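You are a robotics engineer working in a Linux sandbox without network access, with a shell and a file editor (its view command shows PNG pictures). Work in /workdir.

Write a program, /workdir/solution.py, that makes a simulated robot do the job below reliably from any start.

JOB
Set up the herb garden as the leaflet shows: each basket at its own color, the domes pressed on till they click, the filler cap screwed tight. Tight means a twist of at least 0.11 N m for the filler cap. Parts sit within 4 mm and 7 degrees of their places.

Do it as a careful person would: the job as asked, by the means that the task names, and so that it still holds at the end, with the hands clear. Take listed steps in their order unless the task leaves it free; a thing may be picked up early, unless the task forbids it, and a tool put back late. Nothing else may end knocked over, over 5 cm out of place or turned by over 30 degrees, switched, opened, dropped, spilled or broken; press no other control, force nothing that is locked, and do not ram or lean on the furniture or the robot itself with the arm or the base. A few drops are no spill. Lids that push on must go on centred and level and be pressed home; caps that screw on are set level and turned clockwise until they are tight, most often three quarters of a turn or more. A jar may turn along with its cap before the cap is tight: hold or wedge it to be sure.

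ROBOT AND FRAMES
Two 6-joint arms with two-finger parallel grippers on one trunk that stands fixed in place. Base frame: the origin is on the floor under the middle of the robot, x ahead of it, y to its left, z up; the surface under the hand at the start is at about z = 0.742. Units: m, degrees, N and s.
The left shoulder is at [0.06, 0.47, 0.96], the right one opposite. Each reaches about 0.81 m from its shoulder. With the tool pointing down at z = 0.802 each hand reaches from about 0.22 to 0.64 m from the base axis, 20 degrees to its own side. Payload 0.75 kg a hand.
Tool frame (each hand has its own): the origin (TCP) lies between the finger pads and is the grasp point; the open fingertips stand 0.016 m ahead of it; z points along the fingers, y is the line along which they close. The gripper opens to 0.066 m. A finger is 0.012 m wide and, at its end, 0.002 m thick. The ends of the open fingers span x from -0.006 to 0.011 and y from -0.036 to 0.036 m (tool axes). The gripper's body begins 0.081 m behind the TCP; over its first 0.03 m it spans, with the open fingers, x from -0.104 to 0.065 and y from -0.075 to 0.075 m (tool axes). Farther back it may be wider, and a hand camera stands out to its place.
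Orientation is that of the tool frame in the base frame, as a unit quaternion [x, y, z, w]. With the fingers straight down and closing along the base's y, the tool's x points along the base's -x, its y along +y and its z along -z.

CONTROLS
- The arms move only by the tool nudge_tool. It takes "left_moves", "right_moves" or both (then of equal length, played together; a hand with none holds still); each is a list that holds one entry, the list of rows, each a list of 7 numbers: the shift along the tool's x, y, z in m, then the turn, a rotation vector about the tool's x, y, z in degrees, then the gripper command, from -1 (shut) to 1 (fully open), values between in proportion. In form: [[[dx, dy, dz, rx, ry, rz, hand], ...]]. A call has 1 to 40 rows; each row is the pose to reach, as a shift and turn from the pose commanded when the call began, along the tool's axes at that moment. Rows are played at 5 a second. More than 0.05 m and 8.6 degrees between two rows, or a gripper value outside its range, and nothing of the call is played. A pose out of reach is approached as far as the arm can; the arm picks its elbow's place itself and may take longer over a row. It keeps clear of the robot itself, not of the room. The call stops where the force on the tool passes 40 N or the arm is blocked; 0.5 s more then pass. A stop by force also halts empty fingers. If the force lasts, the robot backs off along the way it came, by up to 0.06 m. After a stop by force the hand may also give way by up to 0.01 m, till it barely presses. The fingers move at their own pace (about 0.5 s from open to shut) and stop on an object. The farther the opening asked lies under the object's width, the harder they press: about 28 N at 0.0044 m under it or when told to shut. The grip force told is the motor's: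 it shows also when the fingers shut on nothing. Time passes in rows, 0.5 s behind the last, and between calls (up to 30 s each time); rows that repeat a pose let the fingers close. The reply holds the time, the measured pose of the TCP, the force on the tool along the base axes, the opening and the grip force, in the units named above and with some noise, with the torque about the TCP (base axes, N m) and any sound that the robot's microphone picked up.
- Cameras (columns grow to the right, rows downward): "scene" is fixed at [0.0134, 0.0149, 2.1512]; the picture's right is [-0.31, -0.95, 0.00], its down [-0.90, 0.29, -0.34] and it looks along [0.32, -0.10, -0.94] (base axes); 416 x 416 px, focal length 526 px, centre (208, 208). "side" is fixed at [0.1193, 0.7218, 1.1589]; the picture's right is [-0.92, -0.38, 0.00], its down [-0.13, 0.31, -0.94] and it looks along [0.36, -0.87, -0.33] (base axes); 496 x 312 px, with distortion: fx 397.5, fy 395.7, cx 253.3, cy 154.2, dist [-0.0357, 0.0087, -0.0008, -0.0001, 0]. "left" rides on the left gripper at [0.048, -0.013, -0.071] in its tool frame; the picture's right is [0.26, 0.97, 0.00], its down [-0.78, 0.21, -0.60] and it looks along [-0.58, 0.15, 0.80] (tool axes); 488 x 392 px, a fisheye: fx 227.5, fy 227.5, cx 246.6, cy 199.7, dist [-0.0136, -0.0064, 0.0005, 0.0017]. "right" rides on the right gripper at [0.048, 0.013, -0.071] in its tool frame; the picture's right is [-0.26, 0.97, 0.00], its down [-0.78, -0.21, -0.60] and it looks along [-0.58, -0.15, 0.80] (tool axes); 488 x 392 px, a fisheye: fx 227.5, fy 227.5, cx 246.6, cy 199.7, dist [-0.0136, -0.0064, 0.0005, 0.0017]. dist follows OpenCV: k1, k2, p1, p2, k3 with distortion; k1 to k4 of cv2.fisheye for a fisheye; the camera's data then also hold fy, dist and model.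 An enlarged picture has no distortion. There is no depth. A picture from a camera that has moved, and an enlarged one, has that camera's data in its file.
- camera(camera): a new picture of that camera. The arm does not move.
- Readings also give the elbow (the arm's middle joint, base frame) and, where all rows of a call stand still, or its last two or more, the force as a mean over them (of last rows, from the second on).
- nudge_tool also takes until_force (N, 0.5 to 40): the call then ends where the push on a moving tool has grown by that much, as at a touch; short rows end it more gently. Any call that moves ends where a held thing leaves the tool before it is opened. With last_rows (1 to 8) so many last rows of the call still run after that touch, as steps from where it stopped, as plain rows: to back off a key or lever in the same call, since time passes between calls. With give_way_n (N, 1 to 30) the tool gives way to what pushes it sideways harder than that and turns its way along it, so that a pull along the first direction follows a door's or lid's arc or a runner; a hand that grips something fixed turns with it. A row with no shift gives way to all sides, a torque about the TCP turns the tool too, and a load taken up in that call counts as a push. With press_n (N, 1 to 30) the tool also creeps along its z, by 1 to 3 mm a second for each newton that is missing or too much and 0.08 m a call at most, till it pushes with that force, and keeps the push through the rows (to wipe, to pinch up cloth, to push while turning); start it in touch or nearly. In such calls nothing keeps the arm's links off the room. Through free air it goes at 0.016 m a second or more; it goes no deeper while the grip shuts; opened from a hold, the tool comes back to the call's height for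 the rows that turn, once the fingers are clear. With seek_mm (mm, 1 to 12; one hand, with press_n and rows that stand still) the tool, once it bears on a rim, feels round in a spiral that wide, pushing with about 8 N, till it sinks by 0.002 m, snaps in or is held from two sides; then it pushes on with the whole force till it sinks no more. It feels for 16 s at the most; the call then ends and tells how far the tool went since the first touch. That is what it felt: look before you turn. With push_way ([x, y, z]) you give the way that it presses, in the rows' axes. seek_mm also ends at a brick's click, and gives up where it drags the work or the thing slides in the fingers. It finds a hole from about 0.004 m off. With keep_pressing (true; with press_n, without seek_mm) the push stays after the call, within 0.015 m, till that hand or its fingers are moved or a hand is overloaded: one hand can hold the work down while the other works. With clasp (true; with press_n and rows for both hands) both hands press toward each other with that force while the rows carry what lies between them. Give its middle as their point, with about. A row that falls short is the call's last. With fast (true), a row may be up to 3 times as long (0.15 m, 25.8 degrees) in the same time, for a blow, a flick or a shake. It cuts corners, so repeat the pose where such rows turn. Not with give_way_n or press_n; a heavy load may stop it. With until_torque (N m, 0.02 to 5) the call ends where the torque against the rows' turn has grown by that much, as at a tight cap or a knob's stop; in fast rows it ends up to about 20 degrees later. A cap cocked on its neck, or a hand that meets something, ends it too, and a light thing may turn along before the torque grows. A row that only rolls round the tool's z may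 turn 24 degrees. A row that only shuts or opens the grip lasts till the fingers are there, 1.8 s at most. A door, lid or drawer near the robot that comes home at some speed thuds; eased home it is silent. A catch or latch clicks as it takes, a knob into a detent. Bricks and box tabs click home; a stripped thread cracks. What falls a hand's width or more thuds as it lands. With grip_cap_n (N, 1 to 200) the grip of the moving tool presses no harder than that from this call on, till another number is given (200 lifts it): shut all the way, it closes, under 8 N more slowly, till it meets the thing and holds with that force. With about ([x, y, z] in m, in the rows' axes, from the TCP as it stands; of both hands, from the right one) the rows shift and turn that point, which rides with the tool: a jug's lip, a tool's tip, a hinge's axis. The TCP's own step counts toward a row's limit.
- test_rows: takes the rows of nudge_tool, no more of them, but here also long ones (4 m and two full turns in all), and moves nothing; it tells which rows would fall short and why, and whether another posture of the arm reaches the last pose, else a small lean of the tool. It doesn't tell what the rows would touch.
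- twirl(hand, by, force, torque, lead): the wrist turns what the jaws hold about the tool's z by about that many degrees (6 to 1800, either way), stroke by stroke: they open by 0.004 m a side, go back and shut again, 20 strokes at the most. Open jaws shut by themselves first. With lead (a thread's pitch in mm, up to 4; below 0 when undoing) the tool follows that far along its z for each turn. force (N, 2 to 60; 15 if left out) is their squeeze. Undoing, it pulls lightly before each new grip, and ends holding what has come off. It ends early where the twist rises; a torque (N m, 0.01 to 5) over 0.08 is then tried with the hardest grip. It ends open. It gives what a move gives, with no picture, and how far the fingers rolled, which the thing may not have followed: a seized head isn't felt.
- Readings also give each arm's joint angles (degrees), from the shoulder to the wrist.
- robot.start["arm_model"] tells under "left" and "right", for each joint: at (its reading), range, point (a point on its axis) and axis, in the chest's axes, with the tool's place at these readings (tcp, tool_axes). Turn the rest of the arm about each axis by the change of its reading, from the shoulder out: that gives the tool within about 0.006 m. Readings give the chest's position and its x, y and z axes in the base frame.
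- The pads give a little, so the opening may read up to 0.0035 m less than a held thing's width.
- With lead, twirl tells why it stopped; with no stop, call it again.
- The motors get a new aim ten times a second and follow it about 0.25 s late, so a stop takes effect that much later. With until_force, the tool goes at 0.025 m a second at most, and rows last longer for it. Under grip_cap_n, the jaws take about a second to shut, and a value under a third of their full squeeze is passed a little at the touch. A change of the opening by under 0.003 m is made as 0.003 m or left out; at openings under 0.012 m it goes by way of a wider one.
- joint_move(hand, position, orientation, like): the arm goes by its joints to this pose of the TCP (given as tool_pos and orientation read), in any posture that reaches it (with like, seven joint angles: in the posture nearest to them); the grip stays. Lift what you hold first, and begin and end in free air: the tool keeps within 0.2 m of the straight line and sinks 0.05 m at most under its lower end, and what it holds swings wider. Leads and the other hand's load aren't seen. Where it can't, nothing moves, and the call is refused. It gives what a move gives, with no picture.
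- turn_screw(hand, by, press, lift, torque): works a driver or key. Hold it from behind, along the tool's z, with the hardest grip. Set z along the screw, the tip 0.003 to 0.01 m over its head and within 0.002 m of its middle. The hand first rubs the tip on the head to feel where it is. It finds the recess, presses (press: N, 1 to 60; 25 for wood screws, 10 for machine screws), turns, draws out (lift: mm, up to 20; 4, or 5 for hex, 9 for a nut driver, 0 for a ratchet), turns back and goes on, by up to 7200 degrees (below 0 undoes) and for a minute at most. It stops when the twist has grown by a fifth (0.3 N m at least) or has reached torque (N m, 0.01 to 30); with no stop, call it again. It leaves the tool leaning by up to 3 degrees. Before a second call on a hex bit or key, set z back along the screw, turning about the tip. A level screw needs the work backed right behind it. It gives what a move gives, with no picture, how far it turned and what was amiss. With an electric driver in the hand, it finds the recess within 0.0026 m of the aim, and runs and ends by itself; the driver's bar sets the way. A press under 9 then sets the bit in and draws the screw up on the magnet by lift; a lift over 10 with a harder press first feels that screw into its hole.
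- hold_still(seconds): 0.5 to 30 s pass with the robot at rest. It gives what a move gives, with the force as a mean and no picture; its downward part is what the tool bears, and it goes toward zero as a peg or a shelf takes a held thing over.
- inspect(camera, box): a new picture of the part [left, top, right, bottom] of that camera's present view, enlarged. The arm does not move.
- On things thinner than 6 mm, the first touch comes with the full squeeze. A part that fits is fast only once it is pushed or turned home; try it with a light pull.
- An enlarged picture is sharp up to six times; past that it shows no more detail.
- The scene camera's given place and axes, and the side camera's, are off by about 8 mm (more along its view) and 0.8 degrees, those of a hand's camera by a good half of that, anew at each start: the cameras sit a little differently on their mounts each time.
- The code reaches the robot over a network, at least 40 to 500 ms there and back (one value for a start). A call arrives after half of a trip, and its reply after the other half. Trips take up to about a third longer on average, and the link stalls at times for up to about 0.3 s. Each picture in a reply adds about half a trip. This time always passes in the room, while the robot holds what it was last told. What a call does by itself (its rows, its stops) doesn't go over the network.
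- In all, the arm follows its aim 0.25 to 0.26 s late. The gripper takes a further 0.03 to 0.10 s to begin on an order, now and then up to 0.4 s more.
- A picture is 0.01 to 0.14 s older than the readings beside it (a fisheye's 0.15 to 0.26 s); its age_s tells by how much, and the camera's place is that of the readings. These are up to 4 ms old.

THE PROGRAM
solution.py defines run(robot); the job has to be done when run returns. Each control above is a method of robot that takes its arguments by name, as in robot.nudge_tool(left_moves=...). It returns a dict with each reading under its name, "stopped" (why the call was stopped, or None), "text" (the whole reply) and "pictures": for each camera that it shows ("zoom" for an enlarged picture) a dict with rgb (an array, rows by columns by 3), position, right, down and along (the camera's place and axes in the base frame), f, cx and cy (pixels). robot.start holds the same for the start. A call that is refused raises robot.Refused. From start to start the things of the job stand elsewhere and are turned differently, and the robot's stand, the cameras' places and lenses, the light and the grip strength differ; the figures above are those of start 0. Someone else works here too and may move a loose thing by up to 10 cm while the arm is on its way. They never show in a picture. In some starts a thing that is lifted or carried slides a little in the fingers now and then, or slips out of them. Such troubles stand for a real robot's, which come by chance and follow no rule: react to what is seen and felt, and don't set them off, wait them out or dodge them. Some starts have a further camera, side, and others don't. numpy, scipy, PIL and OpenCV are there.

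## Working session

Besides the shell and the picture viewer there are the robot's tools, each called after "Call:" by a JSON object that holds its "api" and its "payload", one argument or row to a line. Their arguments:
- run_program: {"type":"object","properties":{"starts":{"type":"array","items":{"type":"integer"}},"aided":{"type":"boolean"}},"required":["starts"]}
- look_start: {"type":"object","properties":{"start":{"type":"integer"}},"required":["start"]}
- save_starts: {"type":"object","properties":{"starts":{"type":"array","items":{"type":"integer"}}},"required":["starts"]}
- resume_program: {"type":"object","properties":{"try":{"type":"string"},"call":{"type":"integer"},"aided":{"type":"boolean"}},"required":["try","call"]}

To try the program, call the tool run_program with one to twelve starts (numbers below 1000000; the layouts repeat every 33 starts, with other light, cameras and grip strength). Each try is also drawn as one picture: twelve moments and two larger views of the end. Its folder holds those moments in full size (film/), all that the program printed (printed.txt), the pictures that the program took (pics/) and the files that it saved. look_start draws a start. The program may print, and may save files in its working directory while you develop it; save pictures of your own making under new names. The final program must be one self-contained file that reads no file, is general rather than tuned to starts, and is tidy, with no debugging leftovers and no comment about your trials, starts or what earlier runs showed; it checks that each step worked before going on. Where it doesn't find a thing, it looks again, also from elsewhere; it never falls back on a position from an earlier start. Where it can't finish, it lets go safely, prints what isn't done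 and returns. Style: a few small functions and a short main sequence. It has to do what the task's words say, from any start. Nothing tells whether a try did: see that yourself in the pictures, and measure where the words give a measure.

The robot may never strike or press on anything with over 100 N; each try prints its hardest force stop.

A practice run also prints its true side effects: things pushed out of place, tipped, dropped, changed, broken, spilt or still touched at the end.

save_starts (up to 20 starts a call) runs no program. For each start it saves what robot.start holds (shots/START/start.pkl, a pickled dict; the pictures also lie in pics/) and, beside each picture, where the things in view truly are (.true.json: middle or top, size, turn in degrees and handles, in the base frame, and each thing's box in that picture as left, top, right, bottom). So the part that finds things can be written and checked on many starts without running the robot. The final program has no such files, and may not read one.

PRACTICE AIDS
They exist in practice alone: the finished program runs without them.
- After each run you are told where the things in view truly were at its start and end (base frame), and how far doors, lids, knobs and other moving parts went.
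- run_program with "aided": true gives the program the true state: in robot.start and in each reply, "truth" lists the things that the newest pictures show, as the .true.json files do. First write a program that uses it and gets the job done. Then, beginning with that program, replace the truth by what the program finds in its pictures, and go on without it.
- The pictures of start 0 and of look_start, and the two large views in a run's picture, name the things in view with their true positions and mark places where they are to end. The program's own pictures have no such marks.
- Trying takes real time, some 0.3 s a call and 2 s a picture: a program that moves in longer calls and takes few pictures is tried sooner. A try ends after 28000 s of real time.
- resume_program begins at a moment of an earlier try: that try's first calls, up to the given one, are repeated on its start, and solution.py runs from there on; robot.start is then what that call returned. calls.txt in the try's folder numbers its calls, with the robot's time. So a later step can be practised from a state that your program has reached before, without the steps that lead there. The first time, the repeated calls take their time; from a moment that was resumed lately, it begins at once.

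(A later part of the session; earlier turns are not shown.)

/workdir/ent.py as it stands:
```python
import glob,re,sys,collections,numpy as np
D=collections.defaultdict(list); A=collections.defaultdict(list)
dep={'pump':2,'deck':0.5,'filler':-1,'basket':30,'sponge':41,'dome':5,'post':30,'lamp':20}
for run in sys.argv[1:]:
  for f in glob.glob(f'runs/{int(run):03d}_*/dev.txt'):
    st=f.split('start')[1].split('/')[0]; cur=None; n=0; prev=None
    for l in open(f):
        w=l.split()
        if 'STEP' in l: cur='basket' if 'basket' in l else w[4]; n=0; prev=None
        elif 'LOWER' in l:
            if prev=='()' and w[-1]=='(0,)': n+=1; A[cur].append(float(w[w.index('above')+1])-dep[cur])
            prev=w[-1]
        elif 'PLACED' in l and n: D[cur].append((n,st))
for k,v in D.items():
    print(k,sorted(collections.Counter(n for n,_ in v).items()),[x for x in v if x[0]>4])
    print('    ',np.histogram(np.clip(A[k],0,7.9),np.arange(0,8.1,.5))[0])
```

Call:
{"api": "run_program", "payload": {
  "starts": [165,166,167,168,169,170,171,172,173,174,175,176]
}}

```text
start 165: the program ran to its end; ended at 1361 s after 731 calls; force stops 0; side effects: none; picture: runs/060_start165/film.png
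truly, at the start (base frame, m): herb garden tank middle [0.5, -0.164, 0.769], turned -95.0 degrees; garden pump middle [0.311, -0.258, 0.759], turned -159.0 degrees; herb garden deck middle [0.38, 0.162, 0.752], turned -94.0 degrees; green pod basket middle [0.219, -0.346, 0.761], turned -82.0 degrees; peat sponge middle [0.336, -0.202, 0.764], turned -164.0 degrees; yellow pod basket middle [0.257, -0.078, 0.761], turned -111.0 degrees; peat sponge middle [0.32, -0.147, 0.764], turned -79.0 degrees; blue pod basket middle [0.312, -0.342, 0.761], turned 9.0 degrees; peat sponge middle [0.389, -0.341, 0.764], turned 112.0 degrees; purple pod basket middle [0.237, -0.226, 0.761], turned -102.0 degrees; peat sponge middle [0.281, -0.576, 0.764], turned 72.0 degrees; orange pod basket middle [0.264, -0.156, 0.761], turned -14.0 degrees; peat sponge middle [0.612, -0.411, 0.764], turned 19.0 degrees; lamp post middle [0.306, -0.472, 0.744], turned -102.0 degrees; grow lamp middle [0.494, -0.518, 0.752], turned 79.0 degrees; filler cap middle [0.371, -0.416, 0.745], turned 23.0 degrees
truly, at the end (base frame, m): herb garden tank middle [0.5, -0.164, 0.769], turned -95.0 degrees; garden pump middle [0.517, -0.096, 0.765], turned 85.0 degrees; herb garden deck middle [0.489, -0.162, 0.812], turned -95.0 degrees; green pod basket middle [0.485, -0.048, 0.796], turned 121.0 degrees; peat sponge middle [0.483, -0.103, 0.802], turned 162.0 degrees; yellow pod basket middle [0.483, -0.104, 0.796], turned -48.0 degrees; peat sponge middle [0.485, -0.048, 0.802], turned -142.0 degrees; blue pod basket middle [0.478, -0.161, 0.796], turned 19.0 degrees; peat sponge middle [0.478, -0.161, 0.802], turned 107.0 degrees; purple pod basket middle [0.473, -0.219, 0.796], turned -80.0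 degrees; peat sponge middle [0.468, -0.274, 0.802], turned 107.0 degrees; orange pod basket middle [0.469, -0.273, 0.796], turned -42.0 degrees; peat sponge middle [0.473, -0.22, 0.802], turned 91.0 degrees; lamp post middle [0.554, -0.169, 0.846], turned 85.0 degrees; grow lamp middle [0.506, -0.164, 0.914], turned -95.0 degrees; filler cap middle [0.514, -0.265, 0.816], turned 33.0 degrees

start 166: the program ran to its end; ended at 1544 s after 718 calls; force stops 0; side effects: none; picture: runs/060_start166/film.png
truly, at the start (base frame, m): herb garden tank middle [0.467, 0.012, 0.774], turned -90.0 degrees; garden pump middle [0.592, -0.205, 0.764], turned 111.0 degrees; herb garden deck middle [0.292, 0.25, 0.757], turned -92.0 degrees; green pod basket middle [0.359, -0.219, 0.766], turned -141.0 degrees; peat sponge middle [0.318, -0.009, 0.769], turned -175.0 degrees; yellow pod basket middle [0.358, 0.057, 0.766], turned -2.0 degrees; peat sponge middle [0.522, 0.222, 0.769], turned -154.0 degrees; blue pod basket middle [0.348, -0.294, 0.766], turned -126.0 degrees; peat sponge middle [0.597, -0.021, 0.769], turned 35.0 degrees; purple pod basket middle [0.288, -0.115, 0.766], turned 132.0 degrees; peat sponge middle [0.369, -0.429, 0.769], turned 101.0 degrees; orange pod basket middle [0.255, -0.037, 0.766], turned -81.0 degrees; peat sponge middle [0.502, -0.193, 0.769], turned -126.0 degrees; lamp post middle [0.335, -0.361, 0.749], turned -95.0 degrees; grow lamp middle [0.559, -0.361, 0.757], turned 19.0 degrees; filler cap middle [0.429, -0.225, 0.75], turned -62.0 degrees
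truly, at the end (base frame, m): herb garden tank middle [0.465, 0.011, 0.774], turned -90.0 degrees; garden pump middle [0.476, 0.081, 0.77], turned 91.0 degrees; herb garden deck middle [0.454, 0.01, 0.817], turned -90.0 degrees; green pod basket middle [0.441, 0.125, 0.801], turned -92.0 degrees; peat sponge middle [0.442, 0.067, 0.807], turned -104.0 degrees; yellow pod basket middle [0.442, 0.067, 0.801], turned 11.0 degrees; peat sponge middle [0.44, 0.125, 0.807], turned -150.0 degrees; blue pod basket middle [0.441, 0.011, 0.801], turned 172.0 degrees; peat sponge middle [0.441, 0.012, 0.807], turned -14.0 degrees; purple pod basket middle [0.442, -0.047, 0.801], turned 99.0 degrees; peat sponge middle [0.44, -0.105, 0.807], turned 113.0 degrees; orange pod basket middle [0.44, -0.105, 0.801], turned -128.0 degrees; peat sponge middle [0.442, -0.047, 0.807], turned -108.0 degrees; lamp post middle [0.518, 0.011, 0.852], turned -90.0 degrees; grow lamp middle [0.471, 0.011, 0.919], turned -90.0 degrees; filler cap middle [0.486, -0.09, 0.821], turned -17.0 degrees

start 167: the program ran to its end; ended at 1439 s after 756 calls; force stops 0; side effects: none; picture: runs/060_start167/film.png
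truly, at the start (base frame, m): herb garden tank middle [0.521, -0.077, 0.778], turned -81.0 degrees; garden pump middle [0.638, -0.157, 0.768], turned -170.0 degrees; herb garden deck middle [0.295, 0.165, 0.76], turned -79.0 degrees; green pod basket middle [0.363, -0.311, 0.77], turned -107.0 degrees; peat sponge middle [0.669, -0.241, 0.773], turned 62.0 degrees; yellow pod basket middle [0.334, -0.041, 0.77], turned 143.0 degrees; peat sponge middle [0.444, -0.206, 0.773], turned 28.0 degrees; blue pod basket middle [0.352, -0.394, 0.77], turned -169.0 degrees; peat sponge middle [0.626, -0.059, 0.773], turned -36.0 degrees; purple pod basket middle [0.383, -0.225, 0.77], turned -112.0 degrees; peat sponge middle [0.61, -0.248, 0.773], turned 4.0 degrees; orange pod basket middle [0.383, -0.157, 0.77], turned -86.0 degrees; peat sponge middle [0.324, -0.26, 0.773], turned 16.0 degrees; lamp post middle [0.454, -0.476, 0.753], turned -61.0 degrees; grow lamp middle [0.724, -0.365, 0.76], turned 5.0 degrees; filler cap middle [0.485, -0.381, 0.753], turned 113.0 degrees
truly, at the end (base frame, m): herb garden tank middle [0.52, -0.079, 0.778], turned -81.0 degrees; garden pump middle [0.52, -0.008, 0.774], turned -79.0 degrees; herb garden deck middle [0.509, -0.082, 0.82], turned -81.0 degrees; green pod basket middle [0.478, 0.03, 0.805], turned 14.0 degrees; peat sponge middle [0.496, -0.085, 0.811], turned 56.0 degrees; yellow pod basket middle [0.489, -0.028, 0.805], turned 151.0 degrees; peat sponge middle [0.479, 0.031, 0.811], turned 104.0 degrees; blue pod basket middle [0.496, -0.085, 0.805], turned -69.0 degrees; peat sponge middle [0.489, -0.028, 0.811], turned -176.0 degrees; purple pod basket middle [0.505, -0.141, 0.805], turned 154.0 degrees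; peat sponge middle [0.506, -0.141, 0.811], turned -18.0 degrees; orange pod basket middle [0.516, -0.196, 0.805], turned -110.0 degrees; peat sponge middle [0.516, -0.196, 0.811], turned 7.0 degrees; lamp post middle [0.573, -0.071, 0.855], turned -81.0 degrees; grow lamp middle [0.525, -0.078, 0.922], turned -81.0 degrees; filler cap middle [0.557, -0.175, 0.824], turned 167.0 degrees
sponge: it is not between the fingers
pump: it is not where it was

start 168: the program ran to its end; ended at 1295 s after 716 calls; force stops 0; side effects: none; picture: runs/060_start168/film.png
truly, at the start (base frame, m): herb garden tank middle [0.475, -0.034, 0.772], turned 94.0 degrees; garden pump middle [0.449, -0.25, 0.762], turned -60.0 degrees; herb garden deck middle [0.285, 0.178, 0.755], turned -79.0 degrees; green pod basket middle [0.411, -0.324, 0.764], turned -53.0 degrees; peat sponge middle [0.363, -0.052, 0.767], turned -79.0 degrees; yellow pod basket middle [0.282, -0.027, 0.764], turned 74.0 degrees; peat sponge middle [0.618, -0.062, 0.767], turned 114.0 degrees; blue pod basket middle [0.428, -0.396, 0.764], turned 174.0 degrees; peat sponge middle [0.349, -0.119, 0.767], turned 6.0 degrees; purple pod basket middle [0.377, -0.167, 0.764], turned -86.0 degrees; peat sponge middle [0.329, -0.284, 0.767], turned 7.0 degrees; orange pod basket middle [0.314, -0.216, 0.764], turned -82.0 degrees; peat sponge middle [0.47, -0.447, 0.767], turned -80.0 degrees; lamp post middle [0.356, -0.458, 0.747], turned -84.0 degrees; grow lamp middle [0.665, -0.346, 0.755], turned -56.0 degrees; filler cap middle [0.492, -0.369, 0.748], turned -167.0 degrees
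truly, at the end (base frame, m): herb garden tank middle [0.473, -0.032, 0.772], turned 95.0 degrees; garden pump middle [0.467, -0.102, 0.768], turned -85.0 degrees; herb garden deck middle [0.487, -0.031, 0.815], turned 95.0 degrees; green pod basket middle [0.51, -0.142, 0.799], turned -47.0 degrees; peat sponge middle [0.489, 0.085, 0.805], turned -89.0 degrees; yellow pod basket middle [0.503, -0.086, 0.799], turned 45.0 degrees; peat sponge middle [0.509, -0.142, 0.805], turned 2.0 degrees; blue pod basket middle [0.499, -0.03, 0.799], turned 151.0 degrees; peat sponge middle [0.492, 0.028, 0.805], turned 58.0 degrees; purple pod basket middle [0.493, 0.027, 0.799], turned -126.0 degrees; peat sponge middle [0.498, -0.031, 0.805], turned -46.0 degrees; orange pod basket middle [0.489, 0.085, 0.799], turned -35.0 degrees; peat sponge middle [0.502, -0.085, 0.805], turned -65.0 degrees; lamp post middle [0.42, -0.036, 0.849], turned -85.0 degrees; grow lamp middle [0.468, -0.032, 0.916], turned 95.0 degrees; filler cap middle [0.445, 0.066, 0.819], turned 3.0 degrees

start 169: the program ran to its end; ended at 1154 s after 670 calls; force stops 0; side effects: none; picture: runs/060_start169/film.png
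truly, at the start (base frame, m): herb garden tank middle [0.465, -0.113, 0.77], turned -95.0 degrees; garden pump middle [0.245, -0.527, 0.76], turned -135.0 degrees; herb garden deck middle [0.32, 0.15, 0.752], turned -92.0 degrees; green pod basket middle [0.381, -0.32, 0.762], turned -117.0 degrees; peat sponge middle [0.306, -0.307, 0.765], turned 56.0 degrees; yellow pod basket middle [0.338, -0.096, 0.762], turned -90.0 degrees; peat sponge middle [0.305, -0.149, 0.765], turned -128.0 degrees; blue pod basket middle [0.284, -0.391, 0.762], turned 109.0 degrees; peat sponge middle [0.595, -0.096, 0.765], turned -30.0 degrees; purple pod basket middle [0.249, -0.208, 0.762], turned -106.0 degrees; peat sponge middle [0.594, -0.247, 0.765], turned 72.0 degrees; orange pod basket middle [0.246, -0.043, 0.762], turned -96.0 degrees; peat sponge middle [0.255, -0.108, 0.765], turned -63.0 degrees; lamp post middle [0.308, -0.466, 0.745], turned -95.0 degrees; grow lamp middle [0.531, -0.403, 0.752], turned -86.0 degrees; filler cap middle [0.402, -0.395, 0.745], turned -76.0 degrees
truly, at the end (base frame, m): herb garden tank middle [0.465, -0.113, 0.77], turned -95.0 degrees; garden pump middle [0.482, -0.045, 0.766], turned 85.0 degrees; herb garden deck middle [0.454, -0.111, 0.812], turned -95.0 degrees; green pod basket middle [0.451, 0.004, 0.797], turned -151.0 degrees; peat sponge middle [0.433, -0.223, 0.803], turned 42.0 degrees; yellow pod basket middle [0.447, -0.054, 0.797], turned -100.0 degrees; peat sponge middle [0.444, -0.111, 0.803], turned -132.0 degrees; blue pod basket middle [0.443, -0.11, 0.797], turned 135.0 degrees; peat sponge middle [0.452, 0.004, 0.803], turned -21.0 degrees; purple pod basket middle [0.439, -0.166, 0.797], turned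 -96.0 degrees; peat sponge middle [0.44, -0.166, 0.803], turned 102.0 degrees; orange pod basket middle [0.434, -0.223, 0.797], turned -86.0 degrees; peat sponge middle [0.448, -0.053, 0.803], turned -107.0 degrees; lamp post middle [0.519, -0.118, 0.847], turned 85.0 degrees; grow lamp middle [0.471, -0.114, 0.914], turned -95.0 degrees; filler cap middle [0.479, -0.214, 0.816], turned -66.0 degrees

start 170: the program ran to its end; ended at 1327 s after 658 calls; force stops 0; side effects: none; picture: runs/060_start170/film.png
truly, at the start (base frame, m): herb garden tank middle [0.482, -0.025, 0.779], turned -92.0 degrees; garden pump middle [0.42, -0.248, 0.769], turned -100.0 degrees; herb garden deck middle [0.34, 0.243, 0.762], turned -96.0 degrees; green pod basket middle [0.282, -0.233, 0.771], turned 122.0 degrees; peat sponge middle [0.591, 0.085, 0.774], turned 74.0 degrees; yellow pod basket middle [0.303, 0.036, 0.771], turned -58.0 degrees; peat sponge middle [0.367, -0.088, 0.774], turned -117.0 degrees; blue pod basket middle [0.304, -0.349, 0.771], turned -86.0 degrees; peat sponge middle [0.365, -0.211, 0.774], turned -175.0 degrees; purple pod basket middle [0.35, -0.145, 0.771], turned -3.0 degrees; peat sponge middle [0.279, -0.163, 0.774], turned 167.0 degrees; orange pod basket middle [0.284, -0.055, 0.771], turned 21.0 degrees; peat sponge middle [0.507, -0.24, 0.774], turned 107.0 degrees; lamp post middle [0.305, -0.417, 0.754], turned -85.0 degrees; grow lamp middle [0.654, -0.35, 0.762], turned -128.0 degrees; filler cap middle [0.46, -0.312, 0.755], turned -150.0 degrees
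truly, at the end (base frame, m): herb garden tank middle [0.482, -0.026, 0.779], turned -92.0 degrees; garden pump middle [0.496, 0.044, 0.775], turned 88.0 degrees; herb garden deck middle [0.47, -0.025, 0.822], turned -92.0 degrees; green pod basket middle [0.462, 0.09, 0.806], turned 13.0 degrees; peat sponge middle [0.463, 0.09, 0.812], turned 102.0 degrees; yellow pod basket middle [0.459, 0.032, 0.806], turned -49.0 degrees; peat sponge middle [0.458, 0.032, 0.812], turned -105.0 degrees; blue pod basket middle [0.458, -0.025, 0.806], turned 91.0 degrees; peat sponge middle [0.455, -0.081, 0.812], turned -173.0 degrees; purple pod basket middle [0.456, -0.081, 0.806], turned -1.0 degrees; peat sponge middle [0.459, -0.025, 0.812], turned -32.0 degrees; orange pod basket middle [0.453, -0.138, 0.806], turned 2.0 degrees; peat sponge middle [0.454, -0.139, 0.812], turned 102.0 degrees; lamp post middle [0.535, -0.027, 0.857], turned 88.0 degrees; grow lamp middle [0.487, -0.025, 0.924], turned -92.0 degrees; filler cap middle [0.499, -0.126, 0.826], turned -107.0 degrees

start 171: the program ran to its end; ended at 2767 s after 1577 calls; force stops 0; side effects: none; picture: runs/060_start171/film.png
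truly, at the start (base frame, m): herb garden tank middle [0.43, -0.127, 0.768], turned -94.0 degrees; garden pump middle [0.23, -0.294, 0.758], turned 71.0 degrees; herb garden deck middle [0.279, 0.166, 0.751], turned -90.0 degrees; green pod basket middle [0.306, -0.277, 0.76], turned -8.0 degrees; peat sponge middle [0.398, -0.311, 0.763], turned 133.0 degrees; yellow pod basket middle [0.319, -0.046, 0.76], turned -88.0 degrees; peat sponge middle [0.576, -0.053, 0.763], turned 175.0 degrees; blue pod basket middle [0.283, -0.396, 0.76], turned -58.0 degrees; peat sponge middle [0.525, -0.187, 0.763], turned -92.0 degrees; purple pod basket middle [0.321, -0.107, 0.76], turned 84.0 degrees; peat sponge middle [0.548, -0.243, 0.763], turned -109.0 degrees; orange pod basket middle [0.229, -0.136, 0.76], turned -143.0 degrees; peat sponge middle [0.439, -0.399, 0.763], turned -177.0 degrees; lamp post middle [0.332, -0.527, 0.743], turned -101.0 degrees; grow lamp middle [0.609, -0.478, 0.751], turned 163.0 degrees; filler cap middle [0.356, -0.378, 0.744], turned 63.0 degrees
truly, at the end (base frame, m): herb garden tank middle [0.431, -0.127, 0.768], turned -93.0 degrees; garden pump middle [0.447, -0.057, 0.764], turned -93.0 degrees; herb garden deck middle [0.421, -0.126, 0.817], turned -84.0 degrees; green pod basket middle [0.306, -0.277, 0.76], turned -8.0 degrees; peat sponge middle [0.398, -0.311, 0.763], turned 133.0 degrees; yellow pod basket middle [0.319, -0.046, 0.76], turned -88.0 degrees; peat sponge middle [0.576, -0.053, 0.763], turned 175.0 degrees; blue pod basket middle [0.283, -0.396, 0.76], turned -58.0 degrees; peat sponge middle [0.525, -0.187, 0.763], turned -92.0 degrees; purple pod basket middle [0.321, -0.107, 0.76], turned 84.0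 degrees; peat sponge middle [0.548, -0.243, 0.763], turned -109.0 degrees; orange pod basket middle [0.229, -0.136, 0.76], turned -143.0 degrees; peat sponge middle [0.439, -0.399, 0.763], turned -177.0 degrees; lamp post middle [0.332, -0.527, 0.743], turned -101.0 degrees; grow lamp middle [0.609, -0.478, 0.751], turned 163.0 degrees; filler cap middle [0.464, -0.222, 0.827], turned 88.0 degrees
filler cap: it does not show in its place
filler cap: no camera shows the filler cap
filler cap: no camera shows the filler cap
filler cap: no camera shows the filler cap
filler cap: no camera shows the filler cap
filler cap: no camera shows the filler cap
filler cap: no camera shows the filler cap
filler cap: no camera shows the filler cap
filler cap: no camera shows the filler cap
filler cap: no camera shows the filler cap
filler cap: no camera shows the filler cap
filler cap: it is not where it was
Stopped, as the filler cap could not be fitted. Not done: lamp, post, blue basket, green basket, orange basket, purple basket, yellow basket, filler cap, sponge, sponge, sponge, sponge, sponge, dome, dome, dome, dome, dome

start 172: the program ran to its end; ended at 1094 s after 643 calls; force stops 0; side effects: none; picture: runs/060_start172/film.png
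truly, at the start (base frame, m): herb garden tank middle [0.441, -0.017, 0.777], turned -93.0 degrees; garden pump middle [0.56, -0.007, 0.767], turned 132.0 degrees; herb garden deck middle [0.28, 0.246, 0.76], turned -87.0 degrees; green pod basket middle [0.352, -0.26, 0.769], turned 11.0 degrees; peat sponge middle [0.276, -0.269, 0.772], turned 172.0 degrees; yellow pod basket middle [0.3, 0.019, 0.769], turned -117.0 degrees; peat sponge middle [0.356, -0.317, 0.772], turned 90.0 degrees; blue pod basket middle [0.24, -0.195, 0.769], turned 88.0 degrees; peat sponge middle [0.609, 0.072, 0.772], turned -126.0 degrees; purple pod basket middle [0.319, -0.104, 0.769], turned -4.0 degrees; peat sponge middle [0.251, -0.122, 0.772], turned -75.0 degrees; orange pod basket middle [0.244, -0.057, 0.769], turned -88.0 degrees; peat sponge middle [0.245, -0.367, 0.772], turned 30.0 degrees; lamp post middle [0.37, -0.363, 0.752], turned -87.0 degrees; grow lamp middle [0.622, -0.283, 0.76], turned -80.0 degrees; filler cap middle [0.456, -0.286, 0.753], turned -107.0 degrees
truly, at the end (base frame, m): herb garden tank middle [0.44, -0.017, 0.777], turned -93.0 degrees; garden pump middle [0.456, 0.052, 0.773], turned 87.0 degrees; herb garden deck middle [0.428, -0.016, 0.82], turned -93.0 degrees; green pod basket middle [0.423, 0.099, 0.804], turned -108.0 degrees; peat sponge middle [0.416, -0.014, 0.81], turned 94.0 degrees; yellow pod basket middle [0.419, 0.043, 0.804], turned -103.0 degrees; peat sponge middle [0.412, -0.073, 0.81], turned 117.0 degrees; blue pod basket middle [0.415, -0.015, 0.804], turned -5.0 degrees; peat sponge middle [0.422, 0.1, 0.81], turned -97.0 degrees; purple pod basket middle [0.412, -0.072, 0.804], turned 38.0 degrees; peat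 sponge middle [0.418, 0.043, 0.81], turned -31.0 degrees; orange pod basket middle [0.409, -0.128, 0.804], turned -62.0 degrees; peat sponge middle [0.409, -0.127, 0.81], turned 71.0 degrees; lamp post middle [0.493, -0.021, 0.855], turned -93.0 degrees; grow lamp middle [0.446, -0.018, 0.922], turned -93.0 degrees; filler cap middle [0.455, -0.117, 0.824], turned -80.0 degrees

start 173: the program ran to its end; ended at 1829 s after 854 calls; force stops 0; side effects: none; picture: runs/060_start173/film.png
truly, at the start (base frame, m): herb garden tank middle [0.545, 0.011, 0.776], turned 76.0 degrees; garden pump middle [0.303, -0.404, 0.766], turned 30.0 degrees; herb garden deck middle [0.382, 0.367, 0.759], turned -88.0 degrees; green pod basket middle [0.38, -0.074, 0.768], turned 165.0 degrees; peat sponge middle [0.707, 0.249, 0.771], turned -79.0 degrees; yellow pod basket middle [0.311, 0.071, 0.768], turned -83.0 degrees; peat sponge middle [0.411, -0.133, 0.771], turned 44.0 degrees; blue pod basket middle [0.354, -0.208, 0.768], turned -141.0 degrees; peat sponge middle [0.385, 0.073, 0.771], turned 147.0 degrees; purple pod basket middle [0.306, -0.105, 0.768], turned 24.0 degrees; peat sponge middle [0.372, 0.135, 0.771], turned -100.0 degrees; orange pod basket middle [0.284, -0.015, 0.768], turned -89.0 degrees; peat sponge middle [0.465, -0.383, 0.771], turned -174.0 degrees; lamp post middle [0.344, -0.343, 0.751], turned -97.0 degrees; grow lamp middle [0.581, -0.306, 0.759], turned -97.0 degrees; filler cap middle [0.485, -0.22, 0.752], turned -178.0 degrees
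truly, at the end (base frame, m): herb garden tank middle [0.546, 0.01, 0.776], turned 77.0 degrees; garden pump middle [0.519, -0.056, 0.772], turned -103.0 degrees; herb garden deck middle [0.558, 0.007, 0.819], turned 77.0 degrees; green pod basket middle [0.542, -0.108, 0.803], turned 141.0 degrees; peat sponge middle [0.595, 0.115, 0.809], turned -115.0 degrees; yellow pod basket middle [0.555, -0.052, 0.803], turned -95.0 degrees; peat sponge middle [0.555, -0.053, 0.809], turned -20.0 degrees; blue pod basket middle [0.569, 0.004, 0.803], turned 14.0 degrees; peat sponge middle [0.569, 0.004, 0.809], turned 79.0 degrees; purple pod basket middle [0.581, 0.06, 0.803], turned 75.0 degrees; peat sponge middle [0.582, 0.06, 0.809], turned -32.0 degrees; orange pod basket middle [0.595, 0.115, 0.803], turned -29.0 degrees; peat sponge middle [0.543, -0.107, 0.809], turned 10.0 degrees; lamp post middle [0.494, 0.023, 0.853], turned -103.0 degrees; grow lamp middle [0.541, 0.012, 0.92], turned 77.0 degrees; filler cap middle [0.549, 0.111, 0.823], turned -101.0 degrees
sponge: it does not show in its place
dome: something is in the way

start 174: the program ran to its end; ended at 1148 s after 706 calls; force stops 0; side effects: none; picture: runs/060_start174/film.png
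truly, at the start (base frame, m): herb garden tank middle [0.492, -0.246, 0.78], turned -100.0 degrees; garden pump middle [0.635, -0.301, 0.77], turned 8.0 degrees; herb garden deck middle [0.365, 0.052, 0.763], turned -102.0 degrees; green pod basket middle [0.33, -0.404, 0.772], turned -109.0 degrees; peat sponge middle [0.556, -0.015, 0.775], turned -40.0 degrees; yellow pod basket middle [0.348, -0.181, 0.772], turned -6.0 degrees; peat sponge middle [0.606, -0.193, 0.775], turned 68.0 degrees; blue pod basket middle [0.344, -0.482, 0.772], turned -1.0 degrees; peat sponge middle [0.47, -0.427, 0.775], turned 83.0 degrees; purple pod basket middle [0.375, -0.256, 0.772], turned -81.0 degrees; peat sponge middle [0.63, -0.376, 0.775], turned -72.0 degrees; orange pod basket middle [0.282, -0.288, 0.772], turned -158.0 degrees; peat sponge middle [0.339, -0.343, 0.775], turned -98.0 degrees; lamp post middle [0.304, -0.626, 0.755], turned -79.0 degrees; grow lamp middle [0.558, -0.603, 0.763], turned 150.0 degrees; filler cap middle [0.413, -0.501, 0.756], turned -91.0 degrees
truly, at the end (base frame, m): herb garden tank middle [0.491, -0.247, 0.78], turned -101.0 degrees; garden pump middle [0.515, -0.181, 0.776], turned -101.0 degrees; herb garden deck middle [0.48, -0.243, 0.823], turned -101.0 degrees; green pod basket middle [0.491, -0.128, 0.807], turned -69.0 degrees; peat sponge middle [0.491, -0.128, 0.813], turned -3.0 degrees; yellow pod basket middle [0.479, -0.184, 0.807], turned -19.0 degrees; peat sponge middle [0.478, -0.184, 0.813], turned -154.0 degrees; blue pod basket middle [0.469, -0.24, 0.807], turned 36.0 degrees; peat sponge middle [0.447, -0.352, 0.813], turned 31.0 degrees; purple pod basket middle [0.458, -0.297, 0.807], turned -65.0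 degrees; peat sponge middle [0.457, -0.297, 0.813], turned -72.0 degrees; orange pod basket middle [0.448, -0.352, 0.807], turned 180.0 degrees; peat sponge middle [0.469, -0.24, 0.813], turned -92.0 degrees; lamp post middle [0.543, -0.257, 0.858], turned -101.0 degrees; grow lamp middle [0.496, -0.248, 0.925], turned -101.0 degrees; filler cap middle [0.493, -0.348, 0.827], turned -75.0 degrees
sponge: it does not show in its place

start 175: the program ran to its end; ended at 1169 s after 656 calls; force stops 0; side effects: none; picture: runs/060_start175/film.png
truly, at the start (base frame, m): herb garden tank middle [0.414, -0.152, 0.77], turned -102.0 degrees; garden pump middle [0.364, -0.498, 0.76], turned 177.0 degrees; herb garden deck middle [0.3, 0.152, 0.752], turned -100.0 degrees; green pod basket middle [0.216, -0.297, 0.762], turned 35.0 degrees; peat sponge middle [0.556, -0.149, 0.765], turned 78.0 degrees; yellow pod basket middle [0.302, -0.11, 0.762], turned -59.0 degrees; peat sponge middle [0.306, -0.179, 0.765], turned 85.0 degrees; blue pod basket middle [0.269, -0.401, 0.762], turned -122.0 degrees; peat sponge middle [0.54, -0.373, 0.765], turned 99.0 degrees; purple pod basket middle [0.198, -0.218, 0.762], turned 81.0 degrees; peat sponge middle [0.274, -0.329, 0.765], turned 134.0 degrees; orange pod basket middle [0.216, -0.159, 0.762], turned -103.0 degrees; peat sponge middle [0.503, -0.251, 0.765], turned 60.0 degrees; lamp post middle [0.227, -0.497, 0.745], turned -125.0 degrees; grow lamp middle [0.563, -0.523, 0.752], turned 143.0 degrees; filler cap middle [0.341, -0.393, 0.745], turned 65.0 degrees
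truly, at the end (base frame, m): herb garden tank middle [0.414, -0.152, 0.77], turned -102.0 degrees; garden pump middle [0.441, -0.087, 0.766], turned 78.0 degrees; herb garden deck middle [0.403, -0.149, 0.812], turned -103.0 degrees; green pod basket middle [0.417, -0.035, 0.797], turned -153.0 degrees; peat sponge middle [0.417, -0.036, 0.803], turned 100.0 degrees; yellow pod basket middle [0.404, -0.091, 0.797], turned -23.0 degrees; peat sponge middle [0.404, -0.092, 0.803], turned 151.0 degrees; blue pod basket middle [0.392, -0.146, 0.797], turned -99.0 degrees; peat sponge middle [0.366, -0.258, 0.803], turned 163.0 degrees; purple pod basket middle [0.38, -0.202, 0.797], turned 126.0 degrees; peat sponge middle [0.38, -0.202, 0.803], turned 149.0 degrees; orange pod basket middle [0.367, -0.258, 0.797], turned -69.0 degrees; peat sponge middle [0.392, -0.147, 0.803], turned 76.0 degrees; lamp post middle [0.466, -0.164, 0.847], turned -102.0 degrees; grow lamp middle [0.419, -0.154, 0.914], turned -102.0 degrees; filler cap middle [0.413, -0.254, 0.816], turned 67.0 degrees

start 176: the program ran to its end; ended at 1689 s after 992 calls; force stops 0; side effects: none; picture: runs/060_start176/film.png
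truly, at the start (base frame, m): herb garden tank middle [0.548, 0.122, 0.778], turned -79.0 degrees; garden pump middle [0.388, -0.085, 0.768], turned -74.0 degrees; herb garden deck middle [0.276, 0.302, 0.76], turned -86.0 degrees; green pod basket middle [0.387, -0.25, 0.77], turned -78.0 degrees; peat sponge middle [0.445, -0.097, 0.773], turned -144.0 degrees; yellow pod basket middle [0.299, 0.083, 0.77], turned -139.0 degrees; peat sponge middle [0.379, 0.066, 0.773], turned -106.0 degrees; blue pod basket middle [0.387, -0.16, 0.77], turned -96.0 degrees; peat sponge middle [0.525, -0.068, 0.773], turned 164.0 degrees; purple pod basket middle [0.311, -0.116, 0.77], turned -116.0 degrees; peat sponge middle [0.584, -0.079, 0.773], turned 146.0 degrees; orange pod basket middle [0.31, 0.016, 0.77], turned -76.0 degrees; peat sponge middle [0.33, -0.191, 0.773], turned 131.0 degrees; lamp post middle [0.383, -0.36, 0.753], turned -57.0 degrees; grow lamp middle [0.647, -0.284, 0.761], turned 162.0 degrees; filler cap middle [0.499, -0.154, 0.753], turned 95.0 degrees
truly, at the end (base frame, m): herb garden tank middle [0.542, 0.122, 0.778], turned -80.0 degrees; garden pump middle [0.542, 0.192, 0.774], turned 100.0 degrees; herb garden deck middle [0.532, 0.119, 0.82], turned -80.0 degrees; green pod basket middle [0.502, 0.229, 0.805], turned -9.0 degrees; peat sponge middle [0.529, 0.061, 0.811], turned -115.0 degrees; yellow pod basket middle [0.51, 0.172, 0.805], turned -103.0 degrees; peat sponge middle [0.502, 0.229, 0.811], turned -83.0 degrees; blue pod basket middle [0.519, 0.117, 0.805], turned -73.0 degrees; peat sponge middle [0.509, 0.172, 0.811], turned -173.0 degrees; purple pod basket middle [0.528, 0.061, 0.805], turned -92.0 degrees;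 peat sponge middle [0.519, 0.116, 0.811], turned -159.0 degrees; orange pod basket middle [0.539, 0.003, 0.805], turned -96.0 degrees; peat sponge middle [0.54, 0.004, 0.811], turned -69.0 degrees; lamp post middle [0.595, 0.131, 0.855], turned -80.0 degrees; grow lamp middle [0.548, 0.123, 0.922], turned -80.0 degrees; filler cap middle [0.581, 0.025, 0.825], turned 30.0 degrees
```

```bash
cd /workdir; python3 ent.py 60 | grep -v "^ "; n=$(grep -n "TROUBLE" runs/060_start171/dev.txt | head -1 | cut -d: -f1); m=$(grep -n "STEP filler" runs/060_start171/dev.txt | head -1 | cut -d: -f1); sed -n "$m,$((n+16))p" runs/060_start171/dev.txt | grep -vE "TEXT" | tr -s ' ' | cut -c1-120 | tail -52
```

```text
pump [(1, 11), (3, 1)] []
deck [(1, 11), (2, 1)] []
filler [(1, 7), (2, 4)] []
basket [(1, 54), (2, 1)] []
sponge [(1, 55)] []
dome [(1, 54), (2, 1)] []
post [(1, 9), (2, 1), (9, 1)] [(9, '173')]
lamp [(1, 11)] []
 143 234 p71 fit left deck 0.80 185 m 1.98 [ 0. -0.3 -0.1 0.2 -0. 0.1]
 143 234 p71 fit left filler cap 0.96 41 m 1.10 [ 0. -0. -0. 0. -0.2 0. ]
 143 234 p71 LOWER -3 beside 0.7 above -0.2 [ 0.1 0.5 -0.2 -0. 1. -0.8] (0,)
 145 238 p71 line right miss [1.64 0.57 3.43] [ 0.08 -0.3 0.14] F [-7.7, -5.5, -1.6] w 32.1 (None,)
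 146 238 p72 fit right filler cap 0.96 50 m 1.25 [-0. 0.1 -0.2 0.1 0.1 0. ]
 146 238 p72 fit right deck 0.96 120 m 1.93 [ 0.1 -0.2 9.1 0.3 -0.8 0.8]
 147 238 p73 fit left tank 0.86 82 m 1.56 [-0.1 0.1 0. 0.1 0. 0.2]
 147 238 p73 fit left deck 0.79 184 m 2.02 [-0.1 -0.1 0.1 -0.1 0.1 0. ]
 147 238 p73 fit left filler cap 0.89 41 m 1.07 [ 0.1 -0.2 0.2 -0.1 -0.3 -0. ]
 147 238 p73 LOWER -3 beside 2.1 above 0.0 [ 0. 0.3 0.1 0.3 0.9 -0.8] ()
 148 241 p73 line right miss [ 1.15 -0.17 0.28] [0.37 0.02 0.13] F [-6.8, -5.2, -3.4] w 32.1 (None,)
 149 241 p74 fit right filler cap 0.98 50 m 1.26 [-0. 0.1 -0.1 -0. 0.2 0. ]
 149 241 p74 fit right deck 0.95 120 m 1.94 [ 0.1 -1.2 7. -0. -0.5 0.9]
 150 241 p75 fit left tank 0.88 83 m 1.59 [ 0. 0.1 0.1 0.1 -0.1 0.2]
 150 241 p75 fit left deck 0.74 185 m 2.02 [ 0.2 0.3 0.1 -0.2 0.1 0. ]
 150 241 p75 fit left filler cap 0.94 42 m 1.08 [ 0.1 0.1 0.2 -0.1 -0.2 0. ]
 150 241 p75 LOWER -1 beside 1.1 above -0.1 [-0. 0.3 -0. 0.1 1. -0.8] ()
 151 244 p75 line right miss [ 0.23 0.18 -0.04] [-0.22 -0.21 -0.14] F [-1.7, -1.6, -5.0] w 32.1 (None,)
 152 244 p76 fit right filler cap 1.00 51 m 1.27 [-0. 0. -0.2 -0.1 0.3 1.4]
 152 244 p76 fit right deck 0.95 120 m 1.98 [ 0. -1.7 5. 0.2 -1.1 0.7]
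 153 244 p77 fit left tank 0.88 85 m 1.64 [-0. 0.1 0.1 0. -0.1 0.2]
 153 244 p77 fit left deck 0.82 179 m 2.01 [ 0.1 0.1 0.2 -0.3 0.2 0.1]
 153 244 p77 fit left filler cap 0.94 41 m 1.05 [ 0.1 -0.1 0.3 -0.1 -0.1 -0. ]
 153 244 p77 LOWER 0 beside 0.7 above -0.0 [-0. 0.2 0. 0.1 1.2 -0.8] ()
 154 246 p77 line right miss [0.81 0.1 1.92] [-0.09 -0.09 0.24] F [-6.9, -5.3, -2.9] w 32.1 (0,)
 155 246 p78 fit right filler cap 0.95 50 m 1.22 [-0. 0. -0.1 -0.3 -0. 0. ]
 155 246 p78 fit right deck 0.93 120 m 2.01 [ 0.5 -1.3 -1.3 0.3 -1.3 1. ]
 156 246 p79 fit left tank 0.88 85 m 1.62 [-0. 0.1 0.1 0. -0.1 0.1]
 156 246 p79 fit left deck 0.88 177 m 2.01 [ 0. -0. 0.1 -0.2 0.1 0.1]
 156 246 p79 fit left filler cap 0.87 42 m 1.01 [ 0.1 -0.1 0.2 0.1 -0.3 -0. ]
 156 246 p79 LOWER -2 beside 1.1 above 0.1 [ 0.1 0.3 0.1 -0.1 0.9 -0.8] (0,)
 156 246 p79 FALL 0.0 room 4.0
 157 249 p79 grip (0.0421,) w 42.2 0.1
 159 251 p80 fit right deck 0.17 198 m 0.16 [ 0.2 0.1 -0.2 0. -0.1 -0. ]
 159 251 p80 fit right filler cap 0.36 61 m -0.01 [ 1.9 -2.2 -3. 0.4 2.9 -0. ]
 159 251 p80 TROUBLE it does not show in its place
 164 263 p80 travel left [0.21 0.58 1.08] miss [ 0.17 -0.65 2.15] q [ 38. -33. 116. -3. 96. 2.]
 165 266 p80 travel right [ 0.43 -0.28 0.94] miss [-1.95 1.37 -3.79] q [ 16. 5. 116. 37. 45. -75.]
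 166 266 p81 fit right tank 0.43 34 m 0.58 [-0.8 -0. 0.3 0. -0. 0. ]
 166 266 p81 fit right deck 0.18 218 m 0.03 [-0.1 0.9 0.4 0. -0. 0. ]
 166 266 p81 fit right filler cap 0.43 63 m 0.24 [-1.4 -2.6 2. -2.1 1.9 0. ]
 167 269 p81 travel right [ 0.4 -0.25 0.94] miss [-0.46 -1.4 -1.88] q [ 33. -4. 126. -3. 25. 2.]
 168 269 p82 fit right tank 0.56 58 m 0.84 [ 0.4 0.2 -0. 0. 0. 0. ]
 168 269 p82 fit right deck 0.21 288 m 0.52 [-0.2 -0.1 0.1 -0. 0.1 -0. ]
 168 269 p82 fit right filler cap 0.40 63 m -0.14 [ 1.1 0.2 -5.4 -3.5 0.7 -0. ]
 169 272 p82 travel right [ 0.39 -0.22 0.94] miss [ 0.63 -0.87 -1.12] q [ 51. 5. 115. -43. 46. 80.]
 170 272 p83 fit right tank 0.65 13 m 0.29 [-0.2 0.4 0.1 -0. -0. 0.1]
 170 272 p83 fit right deck 0.09 167 m -0.44 [-0. 0.4 0.5 -0. -0.1 0.1]
 170 272 p83 fit right filler cap 0.53 63 m 0.36 [-3.7 0.2 -0.1 0.2 -1.1 0. ]
 171 278 p83 travel right [ 0.21 -0.58 1.08] miss [1.94 0.55 0.23] q [-33. -32. 116. -3. 97. 2.]
 173 278 p85 fit scene tank 0.68 136 m 1.40 [-0.1 0.5 0.3 -0.1 0.1 -0.1]
 173 278 p85 fit scene deck 0.21 332 m 0.37 [-0.1 -0.1 0. 0. -0. -0. ]
```

```bash
cd /workdir && wc -l src/*.py
```

```text
    57 src/a_kin.py
   146 src/b_shape.py
   102 src/c_view.py
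   116 src/d_fit.py
    88 src/dev.py
   228 src/e_parts.py
    55 src/f_chain.py
   190 src/g_belief.py
   124 src/h_map.py
   155 src/i_arm.py
   193 src/j_bench.py
   151 src/k_plan.py
   130 src/l_look.py
   316 src/m_handle.py
    85 src/n_finish.py
    86 src/y_main.py
  2222 total
```

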